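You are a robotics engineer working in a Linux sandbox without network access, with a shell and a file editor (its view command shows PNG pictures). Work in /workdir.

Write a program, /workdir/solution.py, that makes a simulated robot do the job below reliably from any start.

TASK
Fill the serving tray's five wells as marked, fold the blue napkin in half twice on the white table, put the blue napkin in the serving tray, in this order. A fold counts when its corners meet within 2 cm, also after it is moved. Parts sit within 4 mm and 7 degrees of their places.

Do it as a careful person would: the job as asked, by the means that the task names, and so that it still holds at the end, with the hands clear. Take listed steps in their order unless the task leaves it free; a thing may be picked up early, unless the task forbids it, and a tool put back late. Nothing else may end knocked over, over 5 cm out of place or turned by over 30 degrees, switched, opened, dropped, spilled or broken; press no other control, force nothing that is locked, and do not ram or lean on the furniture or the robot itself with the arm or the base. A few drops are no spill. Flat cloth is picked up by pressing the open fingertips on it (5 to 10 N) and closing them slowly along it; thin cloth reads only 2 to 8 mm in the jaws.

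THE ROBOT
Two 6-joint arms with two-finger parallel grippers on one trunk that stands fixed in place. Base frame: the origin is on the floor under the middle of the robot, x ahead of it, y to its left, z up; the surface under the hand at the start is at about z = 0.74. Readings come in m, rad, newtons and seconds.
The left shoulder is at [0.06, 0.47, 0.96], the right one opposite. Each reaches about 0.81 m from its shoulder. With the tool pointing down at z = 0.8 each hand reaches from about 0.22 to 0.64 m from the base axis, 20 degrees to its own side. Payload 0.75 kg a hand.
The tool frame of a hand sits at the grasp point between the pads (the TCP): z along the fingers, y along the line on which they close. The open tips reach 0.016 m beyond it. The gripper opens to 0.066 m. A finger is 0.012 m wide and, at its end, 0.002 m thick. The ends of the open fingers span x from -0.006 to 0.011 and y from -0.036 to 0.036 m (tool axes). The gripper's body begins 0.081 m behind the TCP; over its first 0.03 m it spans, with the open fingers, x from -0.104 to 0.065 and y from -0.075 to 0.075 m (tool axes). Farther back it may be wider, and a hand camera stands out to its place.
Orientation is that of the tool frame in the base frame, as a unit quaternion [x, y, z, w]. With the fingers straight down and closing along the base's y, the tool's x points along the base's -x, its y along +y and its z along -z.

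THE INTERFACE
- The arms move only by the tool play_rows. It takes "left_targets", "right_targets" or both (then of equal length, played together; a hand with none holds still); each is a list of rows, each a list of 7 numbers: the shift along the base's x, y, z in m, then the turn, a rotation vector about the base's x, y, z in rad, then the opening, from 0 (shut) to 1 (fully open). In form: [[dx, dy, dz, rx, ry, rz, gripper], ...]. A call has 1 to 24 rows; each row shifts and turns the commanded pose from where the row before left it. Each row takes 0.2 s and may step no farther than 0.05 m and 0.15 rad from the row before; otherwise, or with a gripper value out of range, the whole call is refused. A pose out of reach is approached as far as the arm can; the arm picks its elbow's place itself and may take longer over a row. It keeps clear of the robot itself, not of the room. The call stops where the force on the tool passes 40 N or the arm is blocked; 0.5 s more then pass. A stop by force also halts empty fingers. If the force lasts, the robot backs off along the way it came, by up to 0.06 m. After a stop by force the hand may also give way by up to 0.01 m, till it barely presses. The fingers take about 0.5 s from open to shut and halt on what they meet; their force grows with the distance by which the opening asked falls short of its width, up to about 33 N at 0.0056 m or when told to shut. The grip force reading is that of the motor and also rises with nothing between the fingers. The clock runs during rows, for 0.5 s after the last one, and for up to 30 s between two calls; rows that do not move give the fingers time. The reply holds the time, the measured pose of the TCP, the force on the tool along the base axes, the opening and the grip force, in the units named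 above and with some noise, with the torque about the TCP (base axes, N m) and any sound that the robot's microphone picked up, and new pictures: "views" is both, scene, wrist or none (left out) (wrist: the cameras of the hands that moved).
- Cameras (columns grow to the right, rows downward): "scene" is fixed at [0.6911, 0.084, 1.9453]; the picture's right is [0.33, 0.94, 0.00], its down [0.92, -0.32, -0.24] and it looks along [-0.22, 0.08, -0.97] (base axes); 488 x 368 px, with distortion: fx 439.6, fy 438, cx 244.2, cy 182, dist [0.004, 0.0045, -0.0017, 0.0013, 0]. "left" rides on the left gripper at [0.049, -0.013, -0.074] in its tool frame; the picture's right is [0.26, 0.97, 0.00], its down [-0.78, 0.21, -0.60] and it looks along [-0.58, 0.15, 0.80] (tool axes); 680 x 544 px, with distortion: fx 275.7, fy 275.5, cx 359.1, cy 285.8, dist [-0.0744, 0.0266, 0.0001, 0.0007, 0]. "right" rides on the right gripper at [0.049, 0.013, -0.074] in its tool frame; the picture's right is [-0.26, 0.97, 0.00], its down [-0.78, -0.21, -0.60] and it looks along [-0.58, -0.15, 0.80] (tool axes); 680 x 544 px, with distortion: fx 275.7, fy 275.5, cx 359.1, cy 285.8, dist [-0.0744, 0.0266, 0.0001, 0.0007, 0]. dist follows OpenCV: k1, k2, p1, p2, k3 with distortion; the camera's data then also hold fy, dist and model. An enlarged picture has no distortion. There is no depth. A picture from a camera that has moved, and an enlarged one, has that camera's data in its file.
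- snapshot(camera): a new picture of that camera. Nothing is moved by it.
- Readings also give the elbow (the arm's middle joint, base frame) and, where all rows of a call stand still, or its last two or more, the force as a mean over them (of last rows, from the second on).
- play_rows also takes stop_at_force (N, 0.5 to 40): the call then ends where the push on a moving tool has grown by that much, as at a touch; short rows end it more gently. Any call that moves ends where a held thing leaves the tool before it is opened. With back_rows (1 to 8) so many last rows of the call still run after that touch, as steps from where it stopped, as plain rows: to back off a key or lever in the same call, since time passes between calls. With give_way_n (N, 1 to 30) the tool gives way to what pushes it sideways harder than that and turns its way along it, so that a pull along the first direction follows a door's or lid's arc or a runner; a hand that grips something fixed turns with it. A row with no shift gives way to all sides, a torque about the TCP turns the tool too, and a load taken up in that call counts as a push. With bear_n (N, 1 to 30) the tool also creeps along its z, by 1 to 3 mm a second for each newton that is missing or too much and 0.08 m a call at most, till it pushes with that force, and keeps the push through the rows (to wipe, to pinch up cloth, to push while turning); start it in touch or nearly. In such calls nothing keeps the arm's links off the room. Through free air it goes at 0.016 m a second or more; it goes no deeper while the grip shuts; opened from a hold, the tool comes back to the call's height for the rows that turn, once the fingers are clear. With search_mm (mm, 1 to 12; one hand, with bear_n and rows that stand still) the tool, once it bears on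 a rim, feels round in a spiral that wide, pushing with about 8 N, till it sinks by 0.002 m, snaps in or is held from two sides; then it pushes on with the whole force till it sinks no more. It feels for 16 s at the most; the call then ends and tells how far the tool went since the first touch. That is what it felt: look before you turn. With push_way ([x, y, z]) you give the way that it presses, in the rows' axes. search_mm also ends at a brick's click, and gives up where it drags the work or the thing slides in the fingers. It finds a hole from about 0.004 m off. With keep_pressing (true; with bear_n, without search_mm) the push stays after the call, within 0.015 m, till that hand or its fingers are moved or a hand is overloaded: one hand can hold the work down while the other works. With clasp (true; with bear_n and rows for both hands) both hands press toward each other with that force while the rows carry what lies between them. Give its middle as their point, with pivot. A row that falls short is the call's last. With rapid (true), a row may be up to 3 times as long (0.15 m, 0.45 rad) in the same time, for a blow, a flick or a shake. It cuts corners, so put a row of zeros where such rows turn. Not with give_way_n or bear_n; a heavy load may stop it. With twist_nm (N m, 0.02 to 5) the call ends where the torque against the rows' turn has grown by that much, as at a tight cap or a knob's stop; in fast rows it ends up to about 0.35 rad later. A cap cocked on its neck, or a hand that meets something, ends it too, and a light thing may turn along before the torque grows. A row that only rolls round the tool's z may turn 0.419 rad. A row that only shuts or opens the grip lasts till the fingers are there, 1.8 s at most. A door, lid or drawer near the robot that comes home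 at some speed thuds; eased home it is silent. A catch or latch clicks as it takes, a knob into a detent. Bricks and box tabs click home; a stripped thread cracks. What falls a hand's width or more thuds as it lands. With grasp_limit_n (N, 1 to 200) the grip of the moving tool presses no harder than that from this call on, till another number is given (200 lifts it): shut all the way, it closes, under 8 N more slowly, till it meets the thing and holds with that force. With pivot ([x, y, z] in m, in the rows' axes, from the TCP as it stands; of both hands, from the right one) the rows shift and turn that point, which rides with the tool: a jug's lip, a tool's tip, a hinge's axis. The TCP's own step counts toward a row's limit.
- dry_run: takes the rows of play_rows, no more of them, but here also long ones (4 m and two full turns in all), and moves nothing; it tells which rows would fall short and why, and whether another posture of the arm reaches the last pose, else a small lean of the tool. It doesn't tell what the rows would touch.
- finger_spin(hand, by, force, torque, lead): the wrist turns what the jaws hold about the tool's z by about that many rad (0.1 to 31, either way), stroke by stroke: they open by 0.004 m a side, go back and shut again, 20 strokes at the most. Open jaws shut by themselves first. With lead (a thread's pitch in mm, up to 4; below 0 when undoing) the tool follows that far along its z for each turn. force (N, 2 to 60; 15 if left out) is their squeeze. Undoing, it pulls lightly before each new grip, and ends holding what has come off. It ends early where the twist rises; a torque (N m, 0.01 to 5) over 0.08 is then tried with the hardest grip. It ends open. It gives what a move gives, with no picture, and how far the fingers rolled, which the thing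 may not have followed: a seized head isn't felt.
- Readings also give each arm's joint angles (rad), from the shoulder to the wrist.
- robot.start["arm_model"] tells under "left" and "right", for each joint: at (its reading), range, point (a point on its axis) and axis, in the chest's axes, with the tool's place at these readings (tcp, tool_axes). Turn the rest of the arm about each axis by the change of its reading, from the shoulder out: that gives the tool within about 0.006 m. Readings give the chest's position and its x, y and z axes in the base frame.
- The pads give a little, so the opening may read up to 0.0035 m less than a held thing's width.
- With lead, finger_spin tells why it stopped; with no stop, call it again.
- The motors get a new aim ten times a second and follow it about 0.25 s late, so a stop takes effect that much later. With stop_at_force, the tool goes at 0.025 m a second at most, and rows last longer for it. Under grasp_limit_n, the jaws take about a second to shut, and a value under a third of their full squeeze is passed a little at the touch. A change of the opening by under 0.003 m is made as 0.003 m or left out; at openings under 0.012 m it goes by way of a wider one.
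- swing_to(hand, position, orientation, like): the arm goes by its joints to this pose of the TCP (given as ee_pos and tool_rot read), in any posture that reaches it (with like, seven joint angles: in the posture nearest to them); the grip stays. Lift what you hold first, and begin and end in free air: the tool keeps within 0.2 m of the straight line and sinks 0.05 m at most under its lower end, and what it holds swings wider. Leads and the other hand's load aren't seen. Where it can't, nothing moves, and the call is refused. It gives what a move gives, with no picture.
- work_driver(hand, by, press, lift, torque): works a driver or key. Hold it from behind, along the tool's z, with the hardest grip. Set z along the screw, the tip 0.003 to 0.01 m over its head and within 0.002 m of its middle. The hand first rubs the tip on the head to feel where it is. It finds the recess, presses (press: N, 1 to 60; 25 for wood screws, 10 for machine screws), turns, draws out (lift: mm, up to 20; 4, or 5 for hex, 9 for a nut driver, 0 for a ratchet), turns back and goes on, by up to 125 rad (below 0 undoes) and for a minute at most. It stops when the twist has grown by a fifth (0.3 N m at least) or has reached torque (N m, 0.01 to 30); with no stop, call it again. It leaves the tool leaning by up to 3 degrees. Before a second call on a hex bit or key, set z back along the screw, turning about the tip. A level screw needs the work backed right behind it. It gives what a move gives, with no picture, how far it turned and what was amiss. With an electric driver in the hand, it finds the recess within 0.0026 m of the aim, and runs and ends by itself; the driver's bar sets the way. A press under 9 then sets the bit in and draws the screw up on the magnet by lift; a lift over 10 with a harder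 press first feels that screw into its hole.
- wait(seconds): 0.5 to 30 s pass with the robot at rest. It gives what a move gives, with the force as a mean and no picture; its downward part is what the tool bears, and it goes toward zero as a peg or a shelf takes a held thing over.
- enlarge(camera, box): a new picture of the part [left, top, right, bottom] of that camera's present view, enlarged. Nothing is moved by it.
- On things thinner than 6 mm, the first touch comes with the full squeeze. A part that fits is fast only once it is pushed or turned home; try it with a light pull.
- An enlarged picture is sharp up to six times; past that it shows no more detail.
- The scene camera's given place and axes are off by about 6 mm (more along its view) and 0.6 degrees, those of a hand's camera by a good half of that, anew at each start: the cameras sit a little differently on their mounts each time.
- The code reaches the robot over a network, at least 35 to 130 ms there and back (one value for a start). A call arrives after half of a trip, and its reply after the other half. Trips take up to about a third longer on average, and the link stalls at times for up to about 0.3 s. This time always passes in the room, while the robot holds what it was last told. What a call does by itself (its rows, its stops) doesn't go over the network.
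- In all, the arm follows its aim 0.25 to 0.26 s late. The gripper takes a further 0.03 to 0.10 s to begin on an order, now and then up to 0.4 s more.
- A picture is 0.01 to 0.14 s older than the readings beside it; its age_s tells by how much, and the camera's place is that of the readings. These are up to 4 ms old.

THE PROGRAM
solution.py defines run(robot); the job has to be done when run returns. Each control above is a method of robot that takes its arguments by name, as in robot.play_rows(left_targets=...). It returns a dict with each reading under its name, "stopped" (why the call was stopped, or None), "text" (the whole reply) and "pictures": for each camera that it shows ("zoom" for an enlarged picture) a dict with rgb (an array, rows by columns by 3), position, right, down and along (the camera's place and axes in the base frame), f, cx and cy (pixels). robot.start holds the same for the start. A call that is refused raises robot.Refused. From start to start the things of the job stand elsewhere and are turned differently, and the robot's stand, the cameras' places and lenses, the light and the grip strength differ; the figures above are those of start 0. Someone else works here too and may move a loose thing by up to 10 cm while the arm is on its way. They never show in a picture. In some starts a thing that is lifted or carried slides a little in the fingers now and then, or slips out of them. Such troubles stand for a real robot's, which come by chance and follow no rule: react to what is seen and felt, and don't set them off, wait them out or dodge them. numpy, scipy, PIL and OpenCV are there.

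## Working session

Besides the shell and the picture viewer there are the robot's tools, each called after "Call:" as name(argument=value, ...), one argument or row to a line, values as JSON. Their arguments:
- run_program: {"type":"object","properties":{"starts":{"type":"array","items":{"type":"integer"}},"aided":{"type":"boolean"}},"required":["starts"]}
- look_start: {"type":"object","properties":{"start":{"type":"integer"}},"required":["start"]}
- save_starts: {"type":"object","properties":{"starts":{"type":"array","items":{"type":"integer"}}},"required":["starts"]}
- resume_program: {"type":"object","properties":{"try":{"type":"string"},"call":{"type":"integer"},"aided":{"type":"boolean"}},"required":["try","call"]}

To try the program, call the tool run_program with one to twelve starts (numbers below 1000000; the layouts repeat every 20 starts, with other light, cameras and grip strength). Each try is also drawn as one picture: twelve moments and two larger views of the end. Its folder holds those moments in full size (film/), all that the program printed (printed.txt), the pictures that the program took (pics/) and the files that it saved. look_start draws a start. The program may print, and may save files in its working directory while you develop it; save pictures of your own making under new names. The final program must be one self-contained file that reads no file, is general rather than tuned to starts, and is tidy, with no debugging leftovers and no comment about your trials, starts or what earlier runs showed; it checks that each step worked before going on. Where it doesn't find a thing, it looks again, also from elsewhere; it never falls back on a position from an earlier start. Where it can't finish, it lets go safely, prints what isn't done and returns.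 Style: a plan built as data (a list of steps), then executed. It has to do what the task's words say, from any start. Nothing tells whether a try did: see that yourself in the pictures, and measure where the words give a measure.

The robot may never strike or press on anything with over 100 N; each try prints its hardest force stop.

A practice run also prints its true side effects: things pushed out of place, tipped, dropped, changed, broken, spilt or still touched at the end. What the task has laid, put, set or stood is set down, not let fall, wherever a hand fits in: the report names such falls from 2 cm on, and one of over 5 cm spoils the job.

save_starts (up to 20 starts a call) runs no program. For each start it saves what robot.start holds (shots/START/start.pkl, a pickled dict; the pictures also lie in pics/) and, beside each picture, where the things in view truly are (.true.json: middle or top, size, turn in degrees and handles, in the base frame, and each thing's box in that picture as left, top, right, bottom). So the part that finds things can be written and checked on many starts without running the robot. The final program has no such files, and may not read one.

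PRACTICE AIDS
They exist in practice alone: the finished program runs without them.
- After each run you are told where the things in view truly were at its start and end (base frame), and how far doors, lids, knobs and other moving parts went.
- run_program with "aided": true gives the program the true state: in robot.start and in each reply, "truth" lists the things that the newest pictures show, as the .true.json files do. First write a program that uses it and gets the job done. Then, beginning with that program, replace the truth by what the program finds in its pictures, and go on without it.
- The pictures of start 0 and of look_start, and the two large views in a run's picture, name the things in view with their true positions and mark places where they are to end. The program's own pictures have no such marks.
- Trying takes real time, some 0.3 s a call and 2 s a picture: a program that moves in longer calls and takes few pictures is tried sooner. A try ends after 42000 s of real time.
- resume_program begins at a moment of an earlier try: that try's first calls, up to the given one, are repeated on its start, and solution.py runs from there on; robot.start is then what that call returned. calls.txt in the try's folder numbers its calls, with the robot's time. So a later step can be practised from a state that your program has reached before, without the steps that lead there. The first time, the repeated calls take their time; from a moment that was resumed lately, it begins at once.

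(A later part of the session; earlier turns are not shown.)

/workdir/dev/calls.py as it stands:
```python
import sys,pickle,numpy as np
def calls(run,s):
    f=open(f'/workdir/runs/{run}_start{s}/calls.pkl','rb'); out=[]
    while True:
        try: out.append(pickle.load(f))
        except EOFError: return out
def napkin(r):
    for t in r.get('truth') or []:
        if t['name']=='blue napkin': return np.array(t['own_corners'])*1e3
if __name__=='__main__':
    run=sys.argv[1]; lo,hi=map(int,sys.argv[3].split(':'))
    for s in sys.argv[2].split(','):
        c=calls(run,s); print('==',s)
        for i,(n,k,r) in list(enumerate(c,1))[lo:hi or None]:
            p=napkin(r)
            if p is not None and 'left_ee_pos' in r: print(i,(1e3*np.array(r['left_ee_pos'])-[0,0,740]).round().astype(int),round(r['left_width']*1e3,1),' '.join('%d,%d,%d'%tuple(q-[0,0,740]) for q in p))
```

```bash
cd /workdir && cat src/c_cloth_see.py src/g_carry.py
```

```text
# ---------------------------------------------------------------- seeing the napkin

CHECK_LOOK = (0.85, 0.52, 0.17, 0.25)
CHECK_PITCH, STRIPE, CHECKS = 0.0603, 0.0133, 6
HALF_SIDE = CHECKS * CHECK_PITCH / 2
WORK_AREA = ((0.16, -0.42), (0.86, 0.62))


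class Map:
    """A picture redrawn as seen from straight above, on a level plane; rows run along x and columns along y."""

    def __init__(self, view, low, high, height, cell=0.001):
        self.low, self.cell, self.height = np.array(low[:2], float), cell, height
        axes = [np.arange(a, b, cell) for a, b in zip(low[:2], high[:2])]
        self.points = grid(*axes, [height]).reshape(len(axes[0]), len(axes[1]), 3)
        pixels = view.project(self.points)
        self.seen = view.sees(pixels, 0)
        self.rgb = view.colour(pixels, 0.5) * self.seen[..., None]
        bright = self.rgb[self.seen] if self.seen.any() else np.ones((1, 3))
        self.white = np.median(bright[bright.min(1) >= np.percentile(bright.min(1), 85)], 0)
        self.shade = self.rgb / np.maximum(self.white, 1)

    def place(self, columns_rows):
        cells = np.asarray(columns_rows, float).reshape(-1, 2)[:, ::-1]
        return np.c_[self.low + cells * self.cell, np.full(len(cells), self.height)]

    def cells(self, points):
        return ((np.asarray(points)[..., :2] - self.low) / self.cell)[..., ::-1]

    def blueness(self):
        red, _, blue = np.moveaxis(self.shade, -1, 0)
        return (blue - red) / (blue + red + 0.1)


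def check_edges(plan):
    """The outlines of the napkin's dark squares."""
    dark = plan.blueness() > 0.27
    red = cv2.GaussianBlur(plan.shade[..., 0], (0, 0), 0.8)
    slope = np.stack(np.gradient(cv2.GaussianBlur(red, (0, 0), 1.2))[::-1], -1)
    edges = Edges()
    for outline in cv2.findContours(dark.astype(np.uint8), cv2.RETR_LIST, cv2.CHAIN_APPROX_NONE)[0]:
        if cv2.contourArea(outline) * plan.cell ** 2 < 4e-4:
            continue
        cells = outline[::8, 0].astype(np.float32)
        outward = unit(sample(slope, cells))
        offsets = np.arange(-4, 4.1, 0.25)
        rise = np.maximum(np.gradient(sample(red, cells[:, None] + outward[:, None] * offsets[:, None]), axis=1), 0)
        weights = np.maximum(rise - 0.5 * rise.max(1, keepdims=True), 0) + 1e-9
        cells = cells + outward * ((weights * offsets).sum(1) / weights.sum(1))[:, None]
        across = np.c_[outward[:, ::-1], np.zeros(len(cells))]
        edges += Edges(plan.place(cells), np.cross(UP, across), [CHECK_LOOK] * len(cells))[rise.sum(1) > 0.2]
    return edges


def flat(point, yaw):
    """A frame on the table."""
    return pose([point[0], point[1], TABLE_Z], turn(UP * yaw))


def on_table(points):
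    return points * [1, 1, 0] + UP * TABLE_Z


def rigid_fit(points, places):
    """The level shift and turn that take the points closest to the places."""
    a, b = points - points.mean(0), places - places.mean(0)
    rotation = turn(UP * np.arctan2(np.cross(a, b)[:, 2].sum(), (a * b)[:, :2].sum()))
    return pose(places.mean(0) - rotation @ points.mean(0), rotation)


class Cloth:
    """What a picture shows of the napkin: its outline, the middles of its whole dark squares, and their edges."""

    def __init__(self, view, height, area):
        self.plan = plan = Map(view, *area, height)
        self.blue = blue = cv2.GaussianBlur(plan.blueness(), (0, 0), 1.0) * (plan.shade[..., 2] > 0.3)
        squares = cv2.morphologyEx((blue > 0.27).astype(np.uint8), cv2.MORPH_OPEN, np.ones((5, 5)))
        cloth = cv2.morphologyEx((blue > 0.045) * cv2.dilate(squares, np.ones((45, 45))), cv2.MORPH_CLOSE, np.ones((5, 5)))
        labels, count = ndimage.label(cv2.morphologyEx(cloth, cv2.MORPH_OPEN, np.ones((3, 3))))
        darks = ndimage.sum(blue > 0.27, labels, np.arange(count + 1))
        if darks[1:].max(initial=0) * plan.cell ** 2 < 0.003:
            raise Trouble("the napkin is not in sight")
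        mask = ndimage.binary_fill_holes(labels == 1 + darks[1:].argmax())
        self.outline = plan.place(cv2.findContours(mask.astype(np.uint8), cv2.RETR_EXTERNAL, cv2.CHAIN_APPROX_NONE)[0][0])
        self.share = mask.sum() * plan.cell ** 2 / (2 * HALF_SIDE) ** 2
        self.edges = check_edges(plan)
        red = cv2.GaussianBlur(plan.shade[..., 0], (0, 0), 0.8)
        dark = mask & (red < (np.median(red[mask & (blue > 0.27)]) + np.median(red[mask & (blue < 0.2)])) / 2)
        dark = cv2.morphologyEx(dark.astype(np.uint8), cv2.MORPH_OPEN, np.ones((7, 7)))
        _, _, stats, middles = cv2.connectedComponentsWithStats(dark)
        sizes = stats[:, cv2.CC_STAT_AREA] * (plan.cell / (CHECK_PITCH - STRIPE)) ** 2
        self.squares = plan.place(middles[(sizes > 0.8) & (sizes < 1.25)])

    def box(self):
        """The frame of the smallest rectangle round the outline, turned by 45 degrees at most, and its sides."""
        corners = cv2.boxPoints(cv2.minAreaRect(self.outline[:, :2].astype(np.float32)))
        frame = flat(corners.mean(0), wrap(4 * heading(corners[1] - corners[0])) / 4)
        return frame, np.ptp(apply(inverse(frame), self.outline), axis=0)[:2]

    def border(self, point, outward, width=0.015):
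        """The outline's outermost place on the line through the point."""
        offsets = self.outline - point
        reach = offsets[abs(offsets @ np.cross(UP, outward)) < width] @ outward
        if not len(reach):
            raise Trouble("the napkin's border is hidden")
        return point + outward * np.median(reach[reach > reach.max() - 0.006])

    def blueness_at(self, points):
        return sample(self.blue, self.plan.cells(points))


class Weave:
    """The napkin's own shape, taken while it lies open: where its threads run, in a frame at its middle.

    Once it is folded, the frame is that of the layer which was last seen on top.
    """

    def __init__(self):
        self.frame, self.threads, self.squares, self.weights = np.eye(4), None, None, None

    def learn(self, cloth):
        frame, _ = cloth.box()
        if len(cloth.squares) < 30:
            raise Trouble("the napkin is not seen lying open")
        local = apply(inverse(frame), cloth.squares)[:, :2]
        index = np.round((local - (local.min(0) + local.max(0)) / 2) / CHECK_PITCH - 0.5) + 0.5
        self.threads = np.c_[index * CHECK_PITCH, np.zeros(len(index))]
        for axis, way in enumerate(np.eye(3)[:2]):
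            beyond = [cloth.squares[index[:, axis] * side > 2] + side * CHECK_PITCH / 2 * frame[:3, axis] for side in (-1, 1)]
            low, high = (np.median(cloth.blueness_at(points)) for points in beyond)
            self.threads += np.sign(low - high) * STRIPE / 2 * way
        self.frame = rigid_fit(self.threads, cloth.squares)
        self.squares = apply(inverse(self.frame), cloth.squares)
        nearness = self.nearness(self.threads)
        self.weights = np.linalg.solve(nearness + 0.01 * np.eye(len(nearness)), self.squares - self.threads)

    def nearness(self, threads):
        distances = np.linalg.norm(np.reshape(threads, (-1, 1, 3)) - self.threads, axis=2)
        return np.exp(-0.5 * (distances / 0.08) ** 2)

    def at(self, along, across):
        """Where the point lies that is that far from the middle, counted along the threads."""
        threads = np.stack(np.broadcast_arrays(along, across, 0.0), -1)
        return on_table(apply(self.frame, threads + (self.nearness(threads) @ self.weights).reshape(threads.shape)))

    def follow(self, cloth, guess, uppermost):
        """Finds the frame of the part that is uppermost (a test on thread places), from a guess."""
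        own = self.squares[uppermost(self.threads)]
        for reach in (0.029, 0.015, 0.006):
            distances = np.linalg.norm(apply(guess, own)[:, None] - cloth.squares, axis=2)
            matched = distances.min(1, initial=1) < reach
            if matched.sum() < max(2, len(own) / 2):
                raise Trouble("the napkin's top layer does not lie flat")
            guess = rigid_fit(own[matched], cloth.squares[distances.argmin(1)[matched]])
        self.frame = guess


def see_napkin(body, height):
    """The napkin in an enlarged scene picture, taken to lie at this height over the table."""
    outline = Cloth(body.scene_view(), TABLE_Z + height, WORK_AREA).outline[:, :2]
    middle, half = (outline.min(0) + outline.max(0)) / 2, np.maximum(np.ptp(outline, axis=0) / 2 + 0.04, 0.2)
    view = body.scene_view(grid(*np.transpose([middle - half, middle + half]), [TABLE_Z]))
    return Cloth(view, TABLE_Z + height, (middle - half - 0.05, middle + half + 0.05))


# ---------------------------------------------------------------- laying the napkin in the tray

SPINE_HOLD, TOWED_LENGTH = 0.034, 0.135


def towing(start, end):
    """Frames for a hand that tows a flat thing from lying behind the frame start to lying behind the frame end."""
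    tails = [apply(start, -TOWED_LENGTH * Y), apply(end, -(TOWED_LENGTH + 0.06) * Y)]
    length = np.linalg.norm(tails[1] - tails[0])
    curve = CubicHermiteSpline([0, length], tails, [start[:3, 1], end[:3, 1]])
    frames = [flat(curve(way), heading(curve(way, 1)) - np.pi / 2) @ pose(TOWED_LENGTH * Y) for way in np.arange(0.006, length, 0.012)]
    return frames + straight(frames[-1], end, 0.012)


def towing_heights(tray, frames):
    """How high the napkin's leading edge has to be at each frame to pass over the rim and the parts."""
    ways = np.r_[0, np.cumsum(np.linalg.norm(np.diff([frame[:3, 3] for frame in frames], axis=0), axis=1))]
    needs = np.full(len(frames), 0.062)
    for index, frame in enumerate(frames):
        for part in tray.tops:
            aside, ahead, height = apply(inverse(frame), tray.top(part)[:3, 3])
            if abs(aside) < 0.095 + part.radius and abs(ahead) < 0.025 + part.radius:
                needs[index] = max(needs[index], height + 0.04)
    heights = (needs - 0.7 * abs(ways - ways[:, None])).max(1)
    return np.minimum(heights, np.minimum(0.035 + 1.2 * ways, FLOOR_TOP + 0.012 + 0.9 * (ways[-1] - ways)))


def bay_frame(tray):
    """The frame of the napkin's place in the tray, with y along the side of the tray that runs to the left."""
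    middle, yaw = apply(tray.frame, BAY_MIDDLE), heading(tray.frame[:3, 0])
    frame = flat(middle, wrap(4 * yaw) / 4)
    if tray.frame[:3, 1] @ frame[:3, 1] < -0.7:
        return flat(middle + 0.035 * tray.frame[:3, 0], wrap(4 * yaw) / 4)
    return frame


def lay_in_tray(body, tray):
    """Nips the folded napkin by its spine, lifts that over the rim and tows the rest after it into the tray."""
    arm = body.left
    for attempt in range(3):
        tray.survey(body)
        square = see_square(body, 0.0); spread("before carry")
        frame, sides = square.box(); note("stack", ints(frame[:2, 3]), ints(sides), np.degrees(heading(frame[:3, 0])))
        ahead = frame[:3, 1]
        anchor = square.border(frame[:3, 3], ahead, 0.03) - (V["spine"] + 0.005 * attempt) * ahead
        hold = nip(anchor, ahead, min(FULL_OPENING, V["spine"] + 0.018 + 0.003 * attempt), astride(arm, anchor, heading(ahead) - np.pi / 2, 0).tool, 0.157, 0.005)
        if pinch(body, square.edges[(square.edges.points - anchor) @ ahead < -0.01], {arm: hold}, 4, 0.022):
            break
    else:
        raise Trouble("the folded napkin is not caught")
    start = flat(apply(arm.tool, TIP), heading(ahead) - np.pi / 2)
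    frames = towing(start, bay_frame(tray) @ pose(Y * ((anchor - frame[:3, 3]) @ ahead + 0.012)))
    tools = [arm.leaning(tip_at(apply(each, UP * height), each @ pose(axes=pointing_down(0))), spare=0.008)
             for each, height in zip(frames, towing_heights(tray, frames))]
    note("room", round(1e3 * min(tray.clearance(apply(tool, hand_points(0))) for tool in tools[:-3])), ints(towing_heights(tray, frames)))
    tools = [raised(arm.tool, 0.02)] + tools
    for way in np.array_split(np.arange(len(tools)), 4):
        body.travel({arm: [tools[index] for index in way]}, step=0.02, views="both"); spread("towing")
        check_hold([arm])
    let_go(body, arm, frames[-1][:3, 1], 0.04)


def check_tray(body, tray):
    """Looks whether the parts are still in their wells and the napkin lies flat within the rim."""
    tray.survey(body)
    square = see_square(body, FLOOR_TOP); spread("END")
    local = apply(inverse(tray.frame), square.outline) - BAY_MIDDLE
    say("FINAL seated", len(tray.seated), "margins", ints(BAY_HALF + local.min(0)[:2]), ints(BAY_HALF - local.max(0)[:2]), "sides", ints(square.box()[1]))
    if len(tray.seated) < len(PARTS):
        raise Trouble("a part has left its well")
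    if (abs(local[:, :2]) - BAY_HALF).max() > 0.015:
        raise Trouble("the napkin lies over the tray's rim")


# ---------------------------------------------------------------- the plan

Step = namedtuple("Step", "what action things")


def make_plan():
    weave = Weave()
    return [Step("find the tray and its parts", get_bearings, ()),
            *[Step(f"stand the {part.name} in its well", fill_well, (part,)) for part in PARTS],
            Step("fold the napkin in half", fold_once, (weave,)),
            Step("take the folded napkin's open corner", take_open_corner, (weave,)),
            Step("fold the napkin in half again", fold_again, (weave,)),
            Step("lay the napkin in the tray", lay_in_tray, ()),
            Step("check the filled tray", check_tray, ())]


def run(robot):
    body, tray, plan = Body(robot), Tray(), make_plan()
    for index, step in enumerate(plan):
        try:
            step.action(body, tray, *step.things)
        except (Trouble, robot.Refused) as trouble:
            print(f"Stopped: {trouble}.\nNot done: {'; '.join(each.what for each in plan[index:])}.")
            with suppress(Trouble, robot.Refused):
                stand_down(body)
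            return
        print(f"Done: {step.what}.")
```

```bash
cd /workdir && cat dev/t81.py; cat dev/t82.py; cat dev/e25.py; cat src/z_dev.py; ls runs | sed 's/_start.*//' | sort | uniq -c | tail -20
```

```text
"""transport: top corners relative to the lower ones, in the napkin's own frame, through the towing"""
import re,glob,sys; sys.path.insert(0,'dev')
from calls import *
np.set_printoptions(precision=1,suppress=True,linewidth=220)
def rel(r):
    t=next((t for t in r.get('truth') or [] if t['name']=='blue napkin'),None)
    if t is None: return None
    c=np.array(t['own_corners'])[:,:2]@[1,1j]*1e3; m=np.array(t['centre'])[:2]@[1,1j]*1e3; b=c[1:3].mean()
    u=(b-m)/abs(b-m)/np.exp(-0.25j*np.pi); z=(c-b)/u
    return np.array([z[0].real,z[0].imag,z[3].real,z[3].imag,abs(c[:,None]-c).max(),np.degrees(np.angle(u))])
rows=[]
for run in sys.argv[1:]:
  for d in sorted(glob.glob(f'/workdir/runs/{run}_start*'),key=lambda x:int(x.split('start')[-1])):
    try: t=open(d+'/log.txt').read()
    except OSError: continue
    if 'SPREAD END' not in t or 'SPREAD before carry' not in t: continue
    s=d.split('start')[-1]; C=calls(run,s); job=re.search(r'JOB (.*)',t)
    first=int(re.search(r'\n\[(\d+)\]',t).group(1))-1 if job else 0
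    def at(pos):
        n=int(re.findall(r'\n\[(\d+)\]',t[:pos])[-1])-first
        if job: n+=next(i for i,(nm,k,r) in enumerate(C) if nm in('play_rows','swing_to'))
        return next(x for x in (rel(C[i][2]) for i in range(n-1,len(C))) if x is not None)
    try: st=[at(t.rindex('SPREAD before carry'))]+[at(m.start()) for m in re.finditer('SPREAD towing',t)][:4]+[at(t.rindex('SPREAD END'))]
    except (StopIteration,IndexError): continue
    w=re.findall(r'closed left.*WIDTH (\S+)',t)[-1]; rows.append(np.r_[st[0],st[-1]])
    I=lambda a:' '.join('%3d'%round(v) for v in a)
    print(run,s.rjust(3),'rest',I(st[0][:5]),'| q1',I((st[1]-st[0])[[1,3]]),'q2',I((st[2]-st[0])[[1,3]]),'| shift',I((st[-1]-st[0])[:4]),'| end',I(st[-1][:5]),'yaw',I([st[0][5],st[-1][5]]),'w',w,*([job.group(1).split("'V': ")[1][:-1]] if job else []))
a=np.array(rows); print(len(a),'rest',a[:,:5].mean(0),a[:,:5].std(0),'\nshift',(a[:,6:10]-a[:,:4]).mean(0),(a[:,6:10]-a[:,:4]).std(0),'\nend',a[:,6:11].mean(0),a[:,6:11].std(0),'fail',(a[:,10]>20).sum())
import re,glob,sys
for run in sys.argv[1:]:
  for d in sorted(glob.glob(f'/workdir/runs/{run}_start*'),key=lambda x:int(x.split('start')[-1])):
    try: t=open(d+'/log.txt').read()
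    except OSError: continue
    if 'SPREAD END' not in t: continue
    u=t[t.rindex('SPREAD before carry'):]
    g=lambda p:re.search(p,u).group(1)
    print(d[-3:],'top',g(r'top (\S+)'),'stack',g(r'stack (.*?\] .*?\] \S{1,4})'),'pressed',g(r'pressed left (.*)'),'closed',g(r'closed left (.*)'),'F',re.findall(r'F(\[.*?\])',u)[1:3],re.findall(r' w(\S+)',u)[3:8])
def trial(robot): drive(robot, lambda s: {"spine": (0.032, 0.029)[s % 2], "redo": s % 3 == 0, "ldepth": 0.031 if s % 3 == 1 else 0.023})


# ---- development aids
import time, os, pickle
np.set_printoptions(precision=1, suppress=True, linewidth=200)
T0 = time.time()
CALLS = [0]
TRUTH = {}
LOG = open("log.txt", "w") if "runs" in os.getcwd() else None
def say(*a): print(*a, file=LOG, flush=True)
def note(*a): say("   ", *a)
def trace(body, reply, plans):
    odd = [l for l in reply["text"].split("\n") if not l.startswith(("left_", "right_", "chest", "t:")) and "joints allow" not in l]
    o = f'[{CALLS[0]}] t={reply["t"]:.1f} ({time.time()-T0:.0f})'
    for arm in plans: o += f' | {arm.name[0]} {1e3*arm.tool[:3,3]} e{1e3*gap(arm.aim,arm.reading)[:3]} F{arm.force.round()} w{1e3*arm.width:.1f}'
    say(o, *odd, reply["stopped"] or "")
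class Spy:
    def __init__(s, robot):
        s._r = robot; s.start = robot.start; s.Refused = robot.Refused; s.log = [("start", {}, robot.start)]; s._see(robot.start)
    def _see(s, r):
        seen = set()
        for t in r.get("truth") or []:
            if t["name"] not in seen: TRUTH[t["name"]] = t; seen.add(t["name"])
    def __getattr__(s, name):
        def call(**k):
            r = getattr(s._r, name)(**k); CALLS[0] += 1; s._see(r)
            if LOG: pickle.dump((name, k, {a: b for a, b in r.items() if a != "pictures"}), open("calls.pkl", "ab"))
            return r
        return call
def keep(kind, view, part, top, across=None, path="kept.pkl"):
    if LOG or path != "kept.pkl": pickle.dump(dict(kind=kind, call=CALLS[0], part=part.name, camera=view.camera.copy(), top=top, across=across, hidden=cv2.imencode(".png", view.hidden)[1], truth=next((t for n, t in TRUTH.items() if part.name in n and "label" not in n and "well" not in n and "tilt" in t), None)), open(path, "ab"))
def nap(tag=""):
    t = TRUTH.get("blue napkin")
    if t is None: return
    c = np.array(t["own_corners"]); d = lambda i, j: round(1e3 * np.linalg.norm(c[i] - c[j]))
    say("    NAPKIN", tag, (1e3 * c).round().astype(int).tolist(), t["top_z"], t["lies_open"], "d03 d12 d01 d23 d02 d13", d(0, 3), d(1, 2), d(0, 1), d(2, 3), d(0, 2), d(1, 3)); return c
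def start_number():
    import re
    return int(re.search(r"start(\d+)", os.getcwd()).group(1))
V = {}
SEEN = [np.eye(3)[:2]]
def corners(): return np.array(TRUTH["blue napkin"]["own_corners"])
def seen_corners():
    c = corners(); return np.c_[np.c_[c[:, :2], np.ones(4)] @ SEEN[0].T, c[:, 2]]
def similar(a, b):
    a, b = a @ [1, 1j], b @ [1, 1j]; k = np.vdot(a - a.mean(), b - b.mean()) / np.vdot(a - a.mean(), a - a.mean()); t = b.mean() - k * a.mean()
    return np.array([[k.real, -k.imag, t.real], [k.imag, k.real, t.imag]])
def map_truth(weave):
    if not TRUTH: return
    seen = weave.at(HALF_SIDE * np.array([-1, -1, 1, 1]), HALF_SIDE * np.array([1, -1, -1, 1]))[:, :2]
    SEEN[0] = similar(corners()[:, :2], seen)
    note("truth map residual", 1e3 * (seen_corners()[:, :2] - seen).ravel())
def ints(x): return np.round(1e3 * np.asarray(x)).astype(int).tolist()
def state(tag, arm, goal, frame):
    if not TRUTH: return
    axes = frame[:3, :3].T
    say("AT", tag, "tip off", ints(axes @ (lower_tip(arm) - goal)), "corners from goal", ints((seen_corners() - on_table(goal)) @ axes.T), "top", TRUTH["blue napkin"]["top_z"], "w", round(1e3 * arm.width, 1))
def spread(tag, frame=np.eye(4)):
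    if not TRUTH: return
    c = seen_corners(); w = np.linalg.norm(c[:, None] - c, axis=2).max()
    say("SPREAD", tag, round(1e3 * w), ints((c - on_table(c[1:3].mean(0))) @ frame[:3, :3]), "at", ints(c[1:3].mean(0)[:2]), "top", TRUTH["blue napkin"]["top_z"], TRUTH["blue napkin"]["lies_open"])
def hands(body):
    B = np.r_[HAND_BOXES, [[[-0.027, -0.06, -0.068], [0.027, 0.06, -0.04]]]]; P = np.concatenate([grid(*np.linspace(lo, hi, 5).T) for lo, hi in B]); a, b = body.left.tool, body.right.tool
    note("hands", round(1e3 * min(box_distance(apply(inverse(a) @ b, P), B), box_distance(apply(inverse(b) @ a, P), B))), ints(apply(b, TIP) - apply(a, TIP)), np.degrees(body.left.angles[3:]).round(), np.degrees(body.right.angles[3:]).round())
def run(robot):
    try: trial(robot)
    except Trouble as t: say("TROUBLE", t)
    except Exception:
        import traceback; say("CRASH", traceback.format_exc())
        if LOG is None: raise
class Keeper(pickle.Pickler):
    def persistent_id(s, o):
        if isinstance(o, Spy): return "robot"
        if isinstance(o, Part): return "part:" + o.name
        if isinstance(o, type) and globals().get(o.__name__) is o and o.__module__ == Part.__module__: return "class:" + o.__name__
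def checkpoint(path, index, body, tray, weave):
    body.overview._blurred = {}
    with open(path, "wb") as f: Keeper(f).dump((index, body, tray, weave, SEEN[0], CALLS[0], dict(TRUTH)))
def restore(path, spy):
    class Loader(pickle.Unpickler):
        def persistent_load(s, p):
            return spy if p == "robot" else next(x for x in PARTS if x.name == p[5:]) if p.startswith("part:") else globals()[p[6:]]
    index, body, tray, weave, SEEN[0], CALLS[0], truth = Loader(open(path, "rb")).load()
    TRUTH.update(truth)
    return index, body, tray, weave
def drive(robot, variant, skip=lambda step: False):
    """The whole plan, or a queued job (dev/jobs/START_*.json: run, call, V, do) from a checkpoint."""
    import glob, json
    s = start_number(); spy = Spy(robot); plan = make_plan(); first = 0; job = None
    V.update(json.load(open("/workdir/dev/V.json")))
    if robot.start["t"] > 0:
        for f in sorted(glob.glob(f"/workdir/dev/jobs/{s}_*.json")):
            try: os.rename(f, f + ".taken"); job = json.load(open(f + ".taken")); break
            except OSError: pass
        first, body, tray, weave = restore(f"/workdir/runs/{job['run']}_start{s}/ck_{job['call']}.pkl", spy)
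        plan = [step._replace(things=(weave,)) if step.things and isinstance(step.things[0], Weave) else step for step in plan]
        V.update(job["V"]); say("JOB", job)
        if job.get("do"): return globals()[job["do"]](body, tray, weave)
    else:
        if LOG: pickle.dump(robot.start, open("start.pkl", "wb"))
        body, tray, weave = Body(spy), Tray(), plan[-3].things[0]; V.update(variant(s))
    say("VARIANT", V)
    for index, step in list(enumerate(plan))[first:(job or {}).get("until")]:
        if not job and skip(step): continue
        say("STEP", step.what, CALLS[0])
        if LOG and not job: checkpoint(f"ck_{CALLS[0]}.pkl", index, body, tray, weave)
        try: step.action(body, tray, *step.things)
        except Trouble as t:
            if step.action is not fill_well: raise
            say("TROUBLE", t)
    say("DONE")
     12 037
     12 038
     12 039
      1 041
      1 042
     12 043
     12 044
     12 045
     12 046
     12 047
     12 048
     12 049
     12 050
     12 051
     12 052
     12 053
     12 054
     12 055
     12 056
     12 057
```

```bash
cd /workdir && cat src/b_arm.py
```

```text
# ---------------------------------------------------------------- the arms

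FULL_OPENING, THINNEST_HOLD = 0.066, 0.0009
TIP = np.array([0.0035, 0.0, 0.016])
FINGER_OUTLINE = np.array([[0.01593, 0.01748, -0.02], [0.00856, 0.0005, 0.01757],
                           [-0.00134, 0.00007, 0.01647], [-0.02433, 0.00638, -0.048]])
FINGER_LOOK = (1.0, 0.9, 0.9, 0.0)
MOVING_JOINTS = [0, 1, 3, 4, 5, 6]
LONGEST_SPAN = 0.586


class Trouble(Exception):
    """A step did not work out."""


def finger_outlines(width):
    return [(FINGER_OUTLINE + [0, width / 2, 0]) * [1, side, 1] for side in (-1, 1)]


def finger_edges(width):
    edges = Edges()
    for outline in finger_outlines(width):
        for index, count in enumerate((14, 5, 20)):
            ends = outline[index:index + 2]
            edges += Edges.line(*(ends if outline[0, 1] > 0 else ends[::-1]), FINGER_LOOK, count)
    return edges


class Arm:
    """One arm: its kinematics, and what the pictures have shown of how its tool truly lies.

    The error of the readings is put down to offsets of the six joints, of the tool on the wrist, and of the whole arm
    in the scene camera's frame. Each fitted hand picture refines these offsets.
    """

    SPREAD = np.r_[0.012, 0.012, 0.015, 0.03, 0.025, 0.04, [0.001] * 3, 0.004, 0.004, 0.01, 0.015, 0.015, 0.002, 0.012]
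    UNEXPLAINED = np.r_[[0.001] * 3, [0.003] * 3]

    def __init__(self, name, start):
        self.name, self.hand = name, 1 if name == "right" else -1
        model = start["arm_model"][name]
        chest = pose(start["chest position"], np.array(start["chest axes"]).T)
        self.joint_points = apply(chest, np.array(model["point"])[MOVING_JOINTS])
        self.joint_axes = unit(np.array(model["axis"])[MOVING_JOINTS] @ chest[:3, :3].T)
        self.rest_angles = np.array(model["at"])[MOVING_JOINTS]
        self.limits = np.array(model["range"])[MOVING_JOINTS]
        self.rest_tool = chest @ pose(model["tcp"], Rotation.from_matrix(np.array(model["tool_axes"]).T).as_matrix())
        self.shoulder = self.joint_points[1]
        self.wrist = apply(inverse(self.rest_tool), self.joint_points[4])
        self.offsets = np.zeros(len(self.SPREAD))
        self.covariance = np.diag(self.SPREAD ** 2)
        self.extra = np.zeros(6)
        self.read(start)
        self.senses = np.zeros(6)
        self.restart(nudged(self.reading, 0.85 * self.lead(self.angles)))
        self.opening = min(self.width, FULL_OPENING)
        self.mount = inverse(self.reading) @ View(start["pictures"][name]).camera
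        self.mount_share = 0.5

    def read(self, reply):
        name = self.name
        self.reading = pose(reply[name + "_ee_pos"], Rotation.from_quat(reply[name + "_tool_rot"]).as_matrix())
        self.angles = np.array(reply[name + "_joint angles"])[MOVING_JOINTS]
        self.width = reply[name + "_width"]
        self.force = np.array(reply.get(name + "_mean force", reply[name + "_contact_force"]))
        self.torque = np.array(reply[name + "_wrist_torque"])

    def restart(self, command):
        """Takes note that the robot holds this command and has come to rest."""
        self.command, self.aim, self.trim = command, self.reading, np.zeros(6)

    def correct(self):
        """Takes what the arm has fallen short of its aim as something to make up for in the next short moves."""
        self.trim, self.aim = self.trim + gap(self.reading, self.aim), self.reading

    def lead(self, angles):
        """How far the command has to be ahead of the reading to make up for weight and for the joints' friction."""
        tool, slopes = self.kinematics(angles)
        lever = -slopes[2] - np.cross(slopes[3:].T, tool[:3, :3] @ self.wrist)[:, 2]
        sag = [0, 3.02 * lever[1] - 0.23, 0.98 * lever[2] + 0.21, 0, 0.04 - 2.24 * slopes[2, 4], 0]
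        slack = np.array([0.25, 0.03 + 1.46 * lever[1], 0.47, 0.12, 0.08, 0.32])
        return slopes @ np.radians(0.9 * slack * self.senses - sag)

    def rows(self, plan, plain):
        """The rows of play_rows for a list of readings with their openings, and the command after each of them.

        Plain rows keep the lead as it is. A row that moves the fingers gets a small shift, or it would wait for them.
        """
        rows, commands, aim, angles, opening = [], [self.command], self.aim, self.angles_for(self.aim), self.opening
        for reading, width in plan:
            if plain:
                command = nudged(reading, gap(self.aim, self.command))
            else:
                before, angles = angles, self.angles_for(reading)
                self.senses = np.clip(self.senses + wrap(angles - before) / 0.001, -1, 1)
                self.trim *= np.exp(-np.linalg.norm(gap(aim, reading)[:3]) / 0.1)
                command = nudged(reading, self.lead(angles) + self.trim)
            step = gap(commands[-1], command)
            if len(plan) > 2 and width != opening and np.linalg.norm(step[:2]) < 0.00095:
                step[:2] += unit(reading[:2, 0]) * np.copysign(0.001, step[:2] @ reading[:2, 0])
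            step /= max(1.0, np.linalg.norm(step[:3]) / 0.0495, np.linalg.norm(step[3:]) / 0.148)
            rows.append([*step.tolist(), float(np.clip(width / FULL_OPENING, 0, 1))])
            commands.append(nudged(commands[-1], step))
            aim, opening = reading, width
        return rows, commands[1:]

    def kinematics(self, angles):
        """The tool's pose at these joint angles, and how it moves with each of them."""
        frame, axes, points = np.eye(4), [], []
        for axis, point, change in zip(self.joint_axes, self.joint_points, angles - self.rest_angles):
            axes.append(frame[:3, :3] @ axis)
            points.append(apply(frame, point))
            rotation = cv2.Rodrigues(axis * change)[0]
            frame = frame @ pose(point - rotation @ point, rotation)
        tool = frame @ self.rest_tool
        return tool, np.r_[np.cross(axes, tool[:3, 3] - points).T, np.transpose(axes)]

    def angles_for(self, tool, wrist=None):
        """The joint angles that give this pose, with the elbow up and the wrist bent down (1), up (-1) or as it is."""
        reach = apply(tool, self.wrist) - self.shoulder
        rest_reach = self.joint_points[4] - self.shoulder
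        swing = wrap(heading(reach) - heading(rest_reach)) * self.joint_axes[0, 2]
        angles = np.r_[self.rest_angles[0] + swing, 0.3, 1.6, 0.0, 1.2, 0.0]
        angles[5] = turn_vector(tool[:3, :3] @ self.kinematics(angles)[0][:3, :3].T) @ self.kinematics(angles)[1][3:, 5]
        for _ in range(14):
            reached, slopes = self.kinematics(angles)
            step = np.linalg.solve(slopes.T @ slopes + 1e-5 * np.eye(6), slopes.T @ gap(reached, tool))
            angles = angles + step / max(1.0, 2.5 * abs(step).max())
            if abs(step).max() < 2e-4:
                break
        if angles[4] * (wrist or self.angles[4]) < 0:
            angles[3:] = angles[3:] * [1, -1, 1] + [np.pi, 0, np.pi]
        return np.r_[angles[:3], wrap(angles[3:])]

    def bring(self, angles, joints, point, target):
        """Changes these three of the angles till the point, given in the tool's frame, is at the target."""
        for _ in range(5):
            tool, slopes = self.kinematics(angles)
            moves = slopes[:3, joints] + np.cross(slopes[3:, joints].T, tool[:3, :3] @ point).T
            angles[joints] += np.linalg.solve(moves.T @ moves + 1e-5 * np.eye(3), moves.T @ (target - apply(tool, point)))
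        return self.kinematics(angles)[0]

    def wrist_way(self, angles, wrist_angles, tips):
        """Readings that take the fingertips through these points while the wrist's joints turn evenly to these angles."""
        angles, way = angles.copy(), []
        for tip, wrist in zip(tips, np.linspace(angles[3:], wrist_angles, len(tips) + 1)[1:]):
            angles[3:] = wrist
            way.append(self.bring(angles, [0, 1, 2], TIP, tip))
        return way

    def way_between(self, start, end, step):
        """Poses on the straight way from after start up to end; a wide turn goes the way round that the wrist allows."""
        way, angles = [start], [self.angles_for(tool) for tool in (start, end)]
        stages = int(abs(angles[1][5] - angles[0][5]) // 1.8) * 2
        for share in np.arange(1, stages) / max(stages, 1):
            turned = self.kinematics(angles[0] + share * (angles[1] - angles[0]))[0]
            way += straight(way[-1], pose(between(start, end, share)[:3, 3], turned), step)
        return way[1:] + straight(way[-1], end, step)

    def route(self, tools, step):
        """Readings that lead through these true poses."""
        way = [self.aim]
        for tool in tools:
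            way += self.way_between(way[-1], self.reading_for(tool), step)
        return way[1:]

    def span(self, tool):
        """How far the arm is stretched; a wrist below the shoulder counts for more, as the shoulder nears its stop."""
        reach = apply(tool, self.wrist) - self.shoulder - self.shift
        return np.linalg.norm(reach) + 0.28 * max(0.0, -reach[2])

    @property
    def shift(self):
        """Where the base's origin lies by the scene camera's reckoning."""
        return self.offsets[12:15]

    def bearing(self, point):
        return heading(point - self.shoulder)

    def reaches(self, tool, spare=0.0):
        if self.span(tool) > LONGEST_SPAN - spare:
            return False
        angles = self.angles_for(self.reading_for(tool))
        return bool((angles > self.limits[:, 0] + 0.12).all() and (angles < self.limits[:, 1] - 0.12).all())

    def leaning(self, tool, axis=None, spare=0.0):
        """This pose, leant about the fingertips (and about the axis, if given) just enough to be in reach."""
        tip = apply(tool, TIP)
        axis = np.cross(UP, level(self.bearing(tip))) if axis is None else axis
        options = [nudged(tool, np.r_[0, 0, 0, axis * angle * way], tip)
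                   for angle in np.arange(0, 1.0, 0.01) for way in (1, -1)]
        fitting = [option for option in options if self.span(option) <= LONGEST_SPAN - spare]
        return fitting[0] if fitting else min(options, key=self.span)

    def effects(self, reading, angles):
        """How each of the offsets shifts and turns the tool."""
        axes = np.kron(np.eye(2), reading[:3, :3])
        about_up = np.r_[np.cross(UP, reading[:3, 3] - [0.5, 0.1, 0]), UP]
        return np.c_[self.kinematics(angles)[1], axes, np.eye(6)[:, :3], about_up]

    @property
    def tool(self):
        """Where the tool truly is."""
        return nudged(self.reading, self.effects(self.reading, self.angles) @ self.offsets + self.extra)

    @property
    def aim_tool(self):
        """Where the tool would truly be, had it reached its aim."""
        return nudged(self.tool, gap(self.reading, self.aim))

    def reading_for(self, tool, wrist=None):
        """The reading at which the tool truly has this pose."""
        error = self.effects(tool, self.angles_for(tool, wrist)) @ self.offsets + self.extra
        return nudged(tool, -error)

    def find_mount(self, view):
        """Finds where the hand camera sits on the tool from the outline of the fingers."""
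        edges = finger_edges(self.width)
        across, along = np.arange(-0.010, 0.0101, 0.0014), np.arange(-0.018, 0.0181, 0.003)
        shifts = grid(across, across, along) @ self.mount[:3, :3].T
        rough = best_camera(view, edges, self.mount, np.zeros(3), np.c_[shifts, 0 * shifts], 4)
        spread = np.r_[[0.006] * 3, [0.005] * 3]
        fit = Fit(view, lambda x: edges, lambda x: nudged(self.mount, x * spread), gap(self.mount, rough) / spread)
        if fit.share > self.mount_share and fit.count > 40:
            self.mount, self.mount_share = nudged(self.mount, fit.x * spread), fit.share

    def view(self, picture):
        """A hand picture with the camera's true pose as far as known, and the fingers marked as hiding the rest."""
        view = View(picture)
        if self.mount_share < 0.75 and self.width > 0.06:
            self.find_mount(view)
        view.camera = self.tool @ self.mount
        for back, tip, far_tip, root in finger_outlines(self.width):
            outline = np.r_[np.linspace(tip + 1.8 * (back - tip), tip, 8),
                            np.linspace(far_tip, far_tip + 1.3 * (root - far_tip), 8)]
            pixels = view.project(outline, self.mount)
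            border = view.size[0] * (tip[1] > 0)
            rest = [[pixels[-1, 0], 2 * view.size[1]], [border, 2 * view.size[1]], [border, pixels[0, 1]]]
            cv2.fillPoly(view.hidden, [np.r_[pixels, rest].astype(np.int32)], 1)
        view.hidden = cv2.dilate(view.hidden, np.ones((5, 5)))
        return view

    def take_bearings(self, view, edges_from, loose=0.0):
        """Refines the offsets from known edges in a hand picture; edges_from(eye) gives those seen from there.

        The thing with these edges may have slid by about the distance loose. Returns how it has moved, or None if
        the edges are not found.
        """
        effects = self.effects(self.reading, self.angles)
        root = np.linalg.cholesky(self.covariance)
        expected = effects @ self.offsets
        tool = nudged(self.reading, expected)
        slides = loose * np.eye(6)[:, [0, 1, 5]] * [1, 1, 3]
        steps = np.c_[effects @ root, np.diag(self.UNEXPLAINED), slides]
        camera, guess = tool @ self.mount, np.zeros(steps.shape[1])
        edges = edges_from(camera[:3, 3])
        doubt = np.linalg.norm(steps, axis=1)
        rough = camera
        if doubt[3:].max() > 0.02 or doubt[:3].max() > 0.006:
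            shifts, turns = np.arange(-0.036, 0.0361, 0.006), np.arange(-0.12, 0.121, 0.03)
            rough = best_camera(view, edges, camera, tool[:3, 3], grid(shifts, shifts, [0], [0], [0], turns), 5)
        if doubt[3:].max() > 0.012 or doubt[:3].max() > 0.003:
            shifts, turns = np.array([-0.005, 0, 0.005]), np.arange(-0.03, 0.031, 0.015)
            rough = best_camera(view, edges, rough, tool[:3, 3], grid(shifts, shifts, shifts, turns, turns, turns), 3)
            guess = np.linalg.pinv(steps) @ gap(tool, rough @ inverse(self.mount))
        fit = Fit(view, lambda x: edges, lambda x: nudged(self.reading, expected + steps @ x) @ self.mount, guess)
        note("bearings", self.name, fit.count, round(fit.share, 2), round(np.linalg.norm(fit.x), 1), 1e3 * (steps @ fit.x), 1e3 * fit.x[-3:] * loose)
        if fit.count < 25 or fit.share < (0.3 if np.linalg.norm(fit.x) < 2 else 0.55) or np.linalg.norm(fit.x) > 6:
            return None
        size = len(self.offsets)
        self.offsets = self.offsets + root @ fit.x[:size]
        self.covariance = root @ fit.covariance[:size, :size] @ root.T + np.diag((0.01 * self.SPREAD) ** 2)
        self.extra = self.UNEXPLAINED * fit.x[size:size + 6]
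        view.camera = self.tool @ self.mount
        return nudged(np.eye(4), -slides @ fit.x[-3:], self.tool[:3, 3])


def between(start, end, share):
    return nudged(start, share * gap(start, end))


def straight(start, end, step):
    """Poses from after start up to end, no farther apart than step."""
    way = gap(start, end)
    count = int(max(1, np.ceil(np.linalg.norm(way[:3]) / step), np.ceil(np.linalg.norm(way[3:]) / 0.14)))
    return [nudged(start, way * (index + 1) / count) for index in range(count)]


def raised(tool, height):
    return pose(tool[:3, 3] + UP * height, tool)


def tip_at(point, axes):
    """The tool pose that puts the middle between the fingertips at this point."""
    return pose(point - axes[:3, :3] @ TIP, axes)


class Body:
    """The robot: moves its arms to true poses and takes its pictures."""

    def __init__(self, robot):
        self.robot = robot
        self.arms = {name: Arm(name, robot.start) for name in HANDS}
        self.left, self.right = self.arms["left"], self.arms["right"]
        self.overview = View(robot.start["pictures"]["scene"])
        self.scene_shift = np.zeros(3)
        self.pictures = {}
        for arm in self.arms.values():
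            arm.view(robot.start["pictures"][arm.name])

    def play(self, ways, openings=None, **options):
        """Plays a list of readings for each arm, a row each; returns why the arms stopped early, if they did.

        An arm's opening is one number, reached gradually, or a list with one for each row. Where an arm falls a
        little short of a row, the remaining rows are played all the same.
        """
        count = max(len(way) for way in ways.values())
        plans = {}
        for arm, way in ways.items():
            opening = (openings or {}).get(arm, arm.opening)
            widths = opening if np.ndim(opening) else np.linspace(arm.opening, opening, count + 1)[1:]
            plans[arm] = list(zip(way + way[-1:] * (count - len(way)), widths))
        done = 0
        while done < count:
            last = min(done + 24, count)
            parts = {arm: arm.rows(plan[done:last], "bear_n" in options) for arm, plan in plans.items()}
            reply = self.robot.play_rows(**{arm.name + "_targets": rows for arm, (rows, _) in parts.items()},
                                         **{key: options[key] for key in options if last == count or key != "views"})
            short = re.search(r"out of reach.*?row (\d+)", reply["text"])
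            played = int(short.group(1)) if short else last - done
            done += played
            self.pictures = reply["pictures"]
            for arm in self.arms.values():
                arm.read(reply)
            for arm, plan in plans.items():
                (arm.aim, arm.opening), arm.command = plan[done - 1], parts[arm][1][played - 1]
            trace(self, reply, plans)
            astray = max(np.linalg.norm(gap(arm.reading, arm.aim)[:3]) for arm in plans)
            for arm in plans:
                if reply["stopped"] or "bear_n" in options or f"{arm.name} hand out of" in reply["text"]:
                    arm.restart(arm.reading)
            if reply["stopped"]:
                return reply["stopped"]
            if short and astray > 0.04:
                raise Trouble("a pose is out of the arm's reach")
        return None

    def move(self, goals, openings=None, step=0.04, rest=0, **options):
        """Moves each arm through its true pose or list of them; the arms start together."""
        ways = {arm: arm.route(goal if isinstance(goal, list) else [goal], step) for arm, goal in goals.items()}
        return self.play({arm: way + way[-1:] * rest for arm, way in ways.items()}, openings, **options)

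    def glide(self, arm, tools, step, **options):
        """Moves through true poses near the straight wrist, in more rows where the joints have to turn fast."""
        coarse = [arm.aim] + arm.route(tools, step)
        changes = abs(np.diff([arm.angles_for(tool) for tool in coarse], axis=0)).max(1)
        way = [between(start, end, share) for start, end, change in zip(coarse, coarse[1:], changes)
               for share in np.linspace(0, 1, int(min(5, change // 0.22 + 1)) + 1)[1:]]
        stopped = self.play({arm: way + way[-1:]}, **options)
        arm.correct()
        return stopped

    def swing(self, arm, reading, wrist):
        """Goes by the joints to a reading, with the wrist bent down (1) or up (-1)."""
        angles = arm.angles_for(reading, wrist)
        arm.senses = np.clip(arm.senses + (angles - arm.angles) / 0.001, -1, 1)
        command = nudged(reading, arm.lead(angles))
        reply = self.robot.swing_to(hand=arm.name, position=command[:3, 3].tolist(),
                                    orientation=Rotation.from_matrix(command[:3, :3]).as_quat().tolist(),
                                    like=np.insert(angles, 2, 0.0).tolist())
        self.pictures = {}
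        arm.read(reply)
        arm.aim = reading
        trace(self, reply, [arm])
        arm.restart(arm.reading if reply["stopped"] else command)
        if reply["stopped"] or arm.angles[4] * wrist < 0:
            raise Trouble("the wrist did not turn over")

    def grip(self, openings, rows=1, **options):
        return self.play({arm: [arm.aim] * rows for arm in openings}, openings, **options)

    def travel(self, goals, openings=None, **options):
        """Moves through free air and notes how far each arm fell short."""
        stopped = self.move(goals, openings, rest=1, **options)
        if stopped:
            raise Trouble(f"an arm was stopped on its way ({stopped})")
        for arm in goals:
            arm.correct()

    def ease(self, arm, point, target, step=0.006, **options):
        """Brings a point of the tool's frame to a target near by, with the shoulder's lift and the wrist alone.

        The tool tilts a little, but no stiff joint has to turn back against its friction.
        """
        angles, start, shift = arm.angles_for(arm.aim), apply(arm.aim, point), target - apply(arm.aim_tool, point)
        shares = np.linspace(0, 1, int(np.linalg.norm(shift) / step) + 2)[1:]
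        way = [arm.bring(angles, [1, 3, 4], point, start + share * shift) for share in shares]
        stopped = self.play({arm: way + way[-1:]}, **options)
        arm.correct()
        return stopped

    def hand_view(self, arm):
        """What the hand camera shows now."""
        if arm.name not in self.pictures:
            self.pictures.update(self.robot.snapshot(camera=arm.name)["pictures"])
        return arm.view(self.pictures[arm.name])

    def scene_view(self, points=None):
        """A new picture from the scene camera, enlarged round the points if there are any."""
        if points is None:
            view = View(self.robot.snapshot(camera="scene")["pictures"]["scene"])
        else:
            pixels = self.overview.project(points)
            low = np.clip(pixels.min(0), 0, self.overview.size - 20)
            high = np.clip(pixels.max(0), low + 20, self.overview.size)
            view = View(self.robot.enlarge(camera="scene", box=[int(v) for v in (*low, *high)])["pictures"]["zoom"])
        view.camera[:3, 3] += self.scene_shift
        return view
```

```bash
cd /workdir && python3 dev/t81.py 044 045 046 047 049 050 051 052 053 054 056 2>&1 | cut -c1-150
```

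```text
054 122 rest   1  -7  -5  -8  11 | q1   4   0 q2   4  -1 | shift   2   9   0  -1 | end   3   3  -5  -8  14 yaw  10   6 w 9.0
054 123 rest   9  -3  -4  -5  13 | q1   2   3 q2   3   3 | shift  -4  12  -3  10 | end   5   9  -7   5  12 yaw  10  17 w 10.5
054 125 rest   5 -16  -8 -18  22 | q1   4   5 q2   5   5 | shift   3  19   0  16 | end   8   3  -8  -2  16 yaw  15 -13 w 10.4
054 127 rest   3  -3  -7  -4   9 | q1  -1   1 q2   2   4 | shift   5   6   4   7 | end   7   3  -3   3  10 yaw   8  -5 w 10.2
054 130 rest   7  -9  -3  -9  13 | q1   4   2 q2   5   4 | shift   1  13  -2  10 | end   8   4  -5   0  14 yaw  20 -12 w 10.9
054 131 rest   7  -5  -5  -6  12 | q1   3   2 q2   7   5 | shift   0  13  -1  11 | end   6   7  -6   6  12 yaw  19  -1 w 10.6
054 133 rest  10  -2  -1  -3  11 | q1   1   1 q2   3   3 | shift  -2   8  -1   7 | end   8   6  -2   4  11 yaw  12   6 w 10.9
054 134 rest   2  -8  -7  -8  13 | q1   3   3 q2  10  10 | shift  -1  13  -3  11 | end   1   4 -10   3  11 yaw  16  14 w 10.5
054 136 rest   6  -9  -5 -10  13 | q1   2   2 q2   3   3 | shift  -2  11  -3  10 | end   4   2  -8   1  12 yaw  21   7 w 11.0
054 154 rest   8  -2  -2  -3  10 | q1  -1   1 q2   4   5 | shift   1   7   2   9 | end   9   6   0   6  12 yaw   5   8 w 10.6
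056 200 rest   6 -11  -6 -10  14 | q1   5   4 q2   7   5 | shift  -1  12   0  12 | end   4   1  -7   3  11 yaw  17  -2 w 10.9
056 201 rest   8  -3  -2  -5  11 | q1   2   2 q2   1   1 | shift   1   7   1   7 | end   9   4  -1   2  11 yaw   6 -10 w 10.7
056 202 rest   9 -12  -2 -12  17 | q1   5   5 q2   6   6 | shift   2  17  -1  15 | end  10   5  -3   3  13 yaw  21   0 w 11.2
056 203 rest   3  -2  -8  -4  11 | q1   4   4 q2   3   4 | shift   5  13   6  14 | end   8  11  -2   9  14 yaw   8  10 w 7.6
056 204 rest   8  -9  -8  -9  16 | q1   3   2 q2   7   6 | shift   3  14   3  12 | end  11   4  -4   2  15 yaw  14  -5 w 11.0
056 205 rest   8 -13  -6 -10  16 | q1   5   2 q2   5   2 | shift   5  21  -1  11 | end  13   8  -6   1  21 yaw  19 -15 w 10.3
056 206 rest  -2 -32 -14 -26  38 | q1   3   1 q2   2   1 | shift   2   9   2   3 | end   0 -23 -12 -23  34 yaw   9   2 w 9.8
056 207 rest   6  -6  -9  -7  14 | q1   2   2 q2   6   6 | shift   1   9   2   9 | end   6   3  -7   1  13 yaw   4  -6 w 10.9
056 208 rest   5 -18  -6 -19  21 | q1  12   2 q2  13   1 | shift  10  24   1   6 | end  15   6  -6 -13  29 yaw  15  -6 w 8.8
056 209 rest   5   0  -5   0  10 | q1   4   3 q2   8   6 | shift   7  16   6  15 | end  13  16   1  15  21 yaw  15  -7 w 6.9
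056 210 rest  -2  -6 -11  -5  14 | q1   5   5 q2   7   6 | shift   3  15   4  15 | end   1   9  -8  10  14 yaw  23  -9 w 8.4
056 211 rest   6  -4  -4  -5  10 | q1   1   1 q2   3   2 | shift   1   7   3   9 | end   7   3  -1   3   9 yaw  12  -4 w 10.9
22 rest [ 5.3 -8.3 -5.8 -8.5 14.5] [3.2 6.9 3.1 5.8 6.1] 
shift [ 1.9 12.5  0.9  9.9] [3.2 4.6 2.6 4. ] 
end [ 7.2  4.3 -4.9  1.4 15. ] [3.9 6.9 3.2 7.6 6. ] fail 4
```

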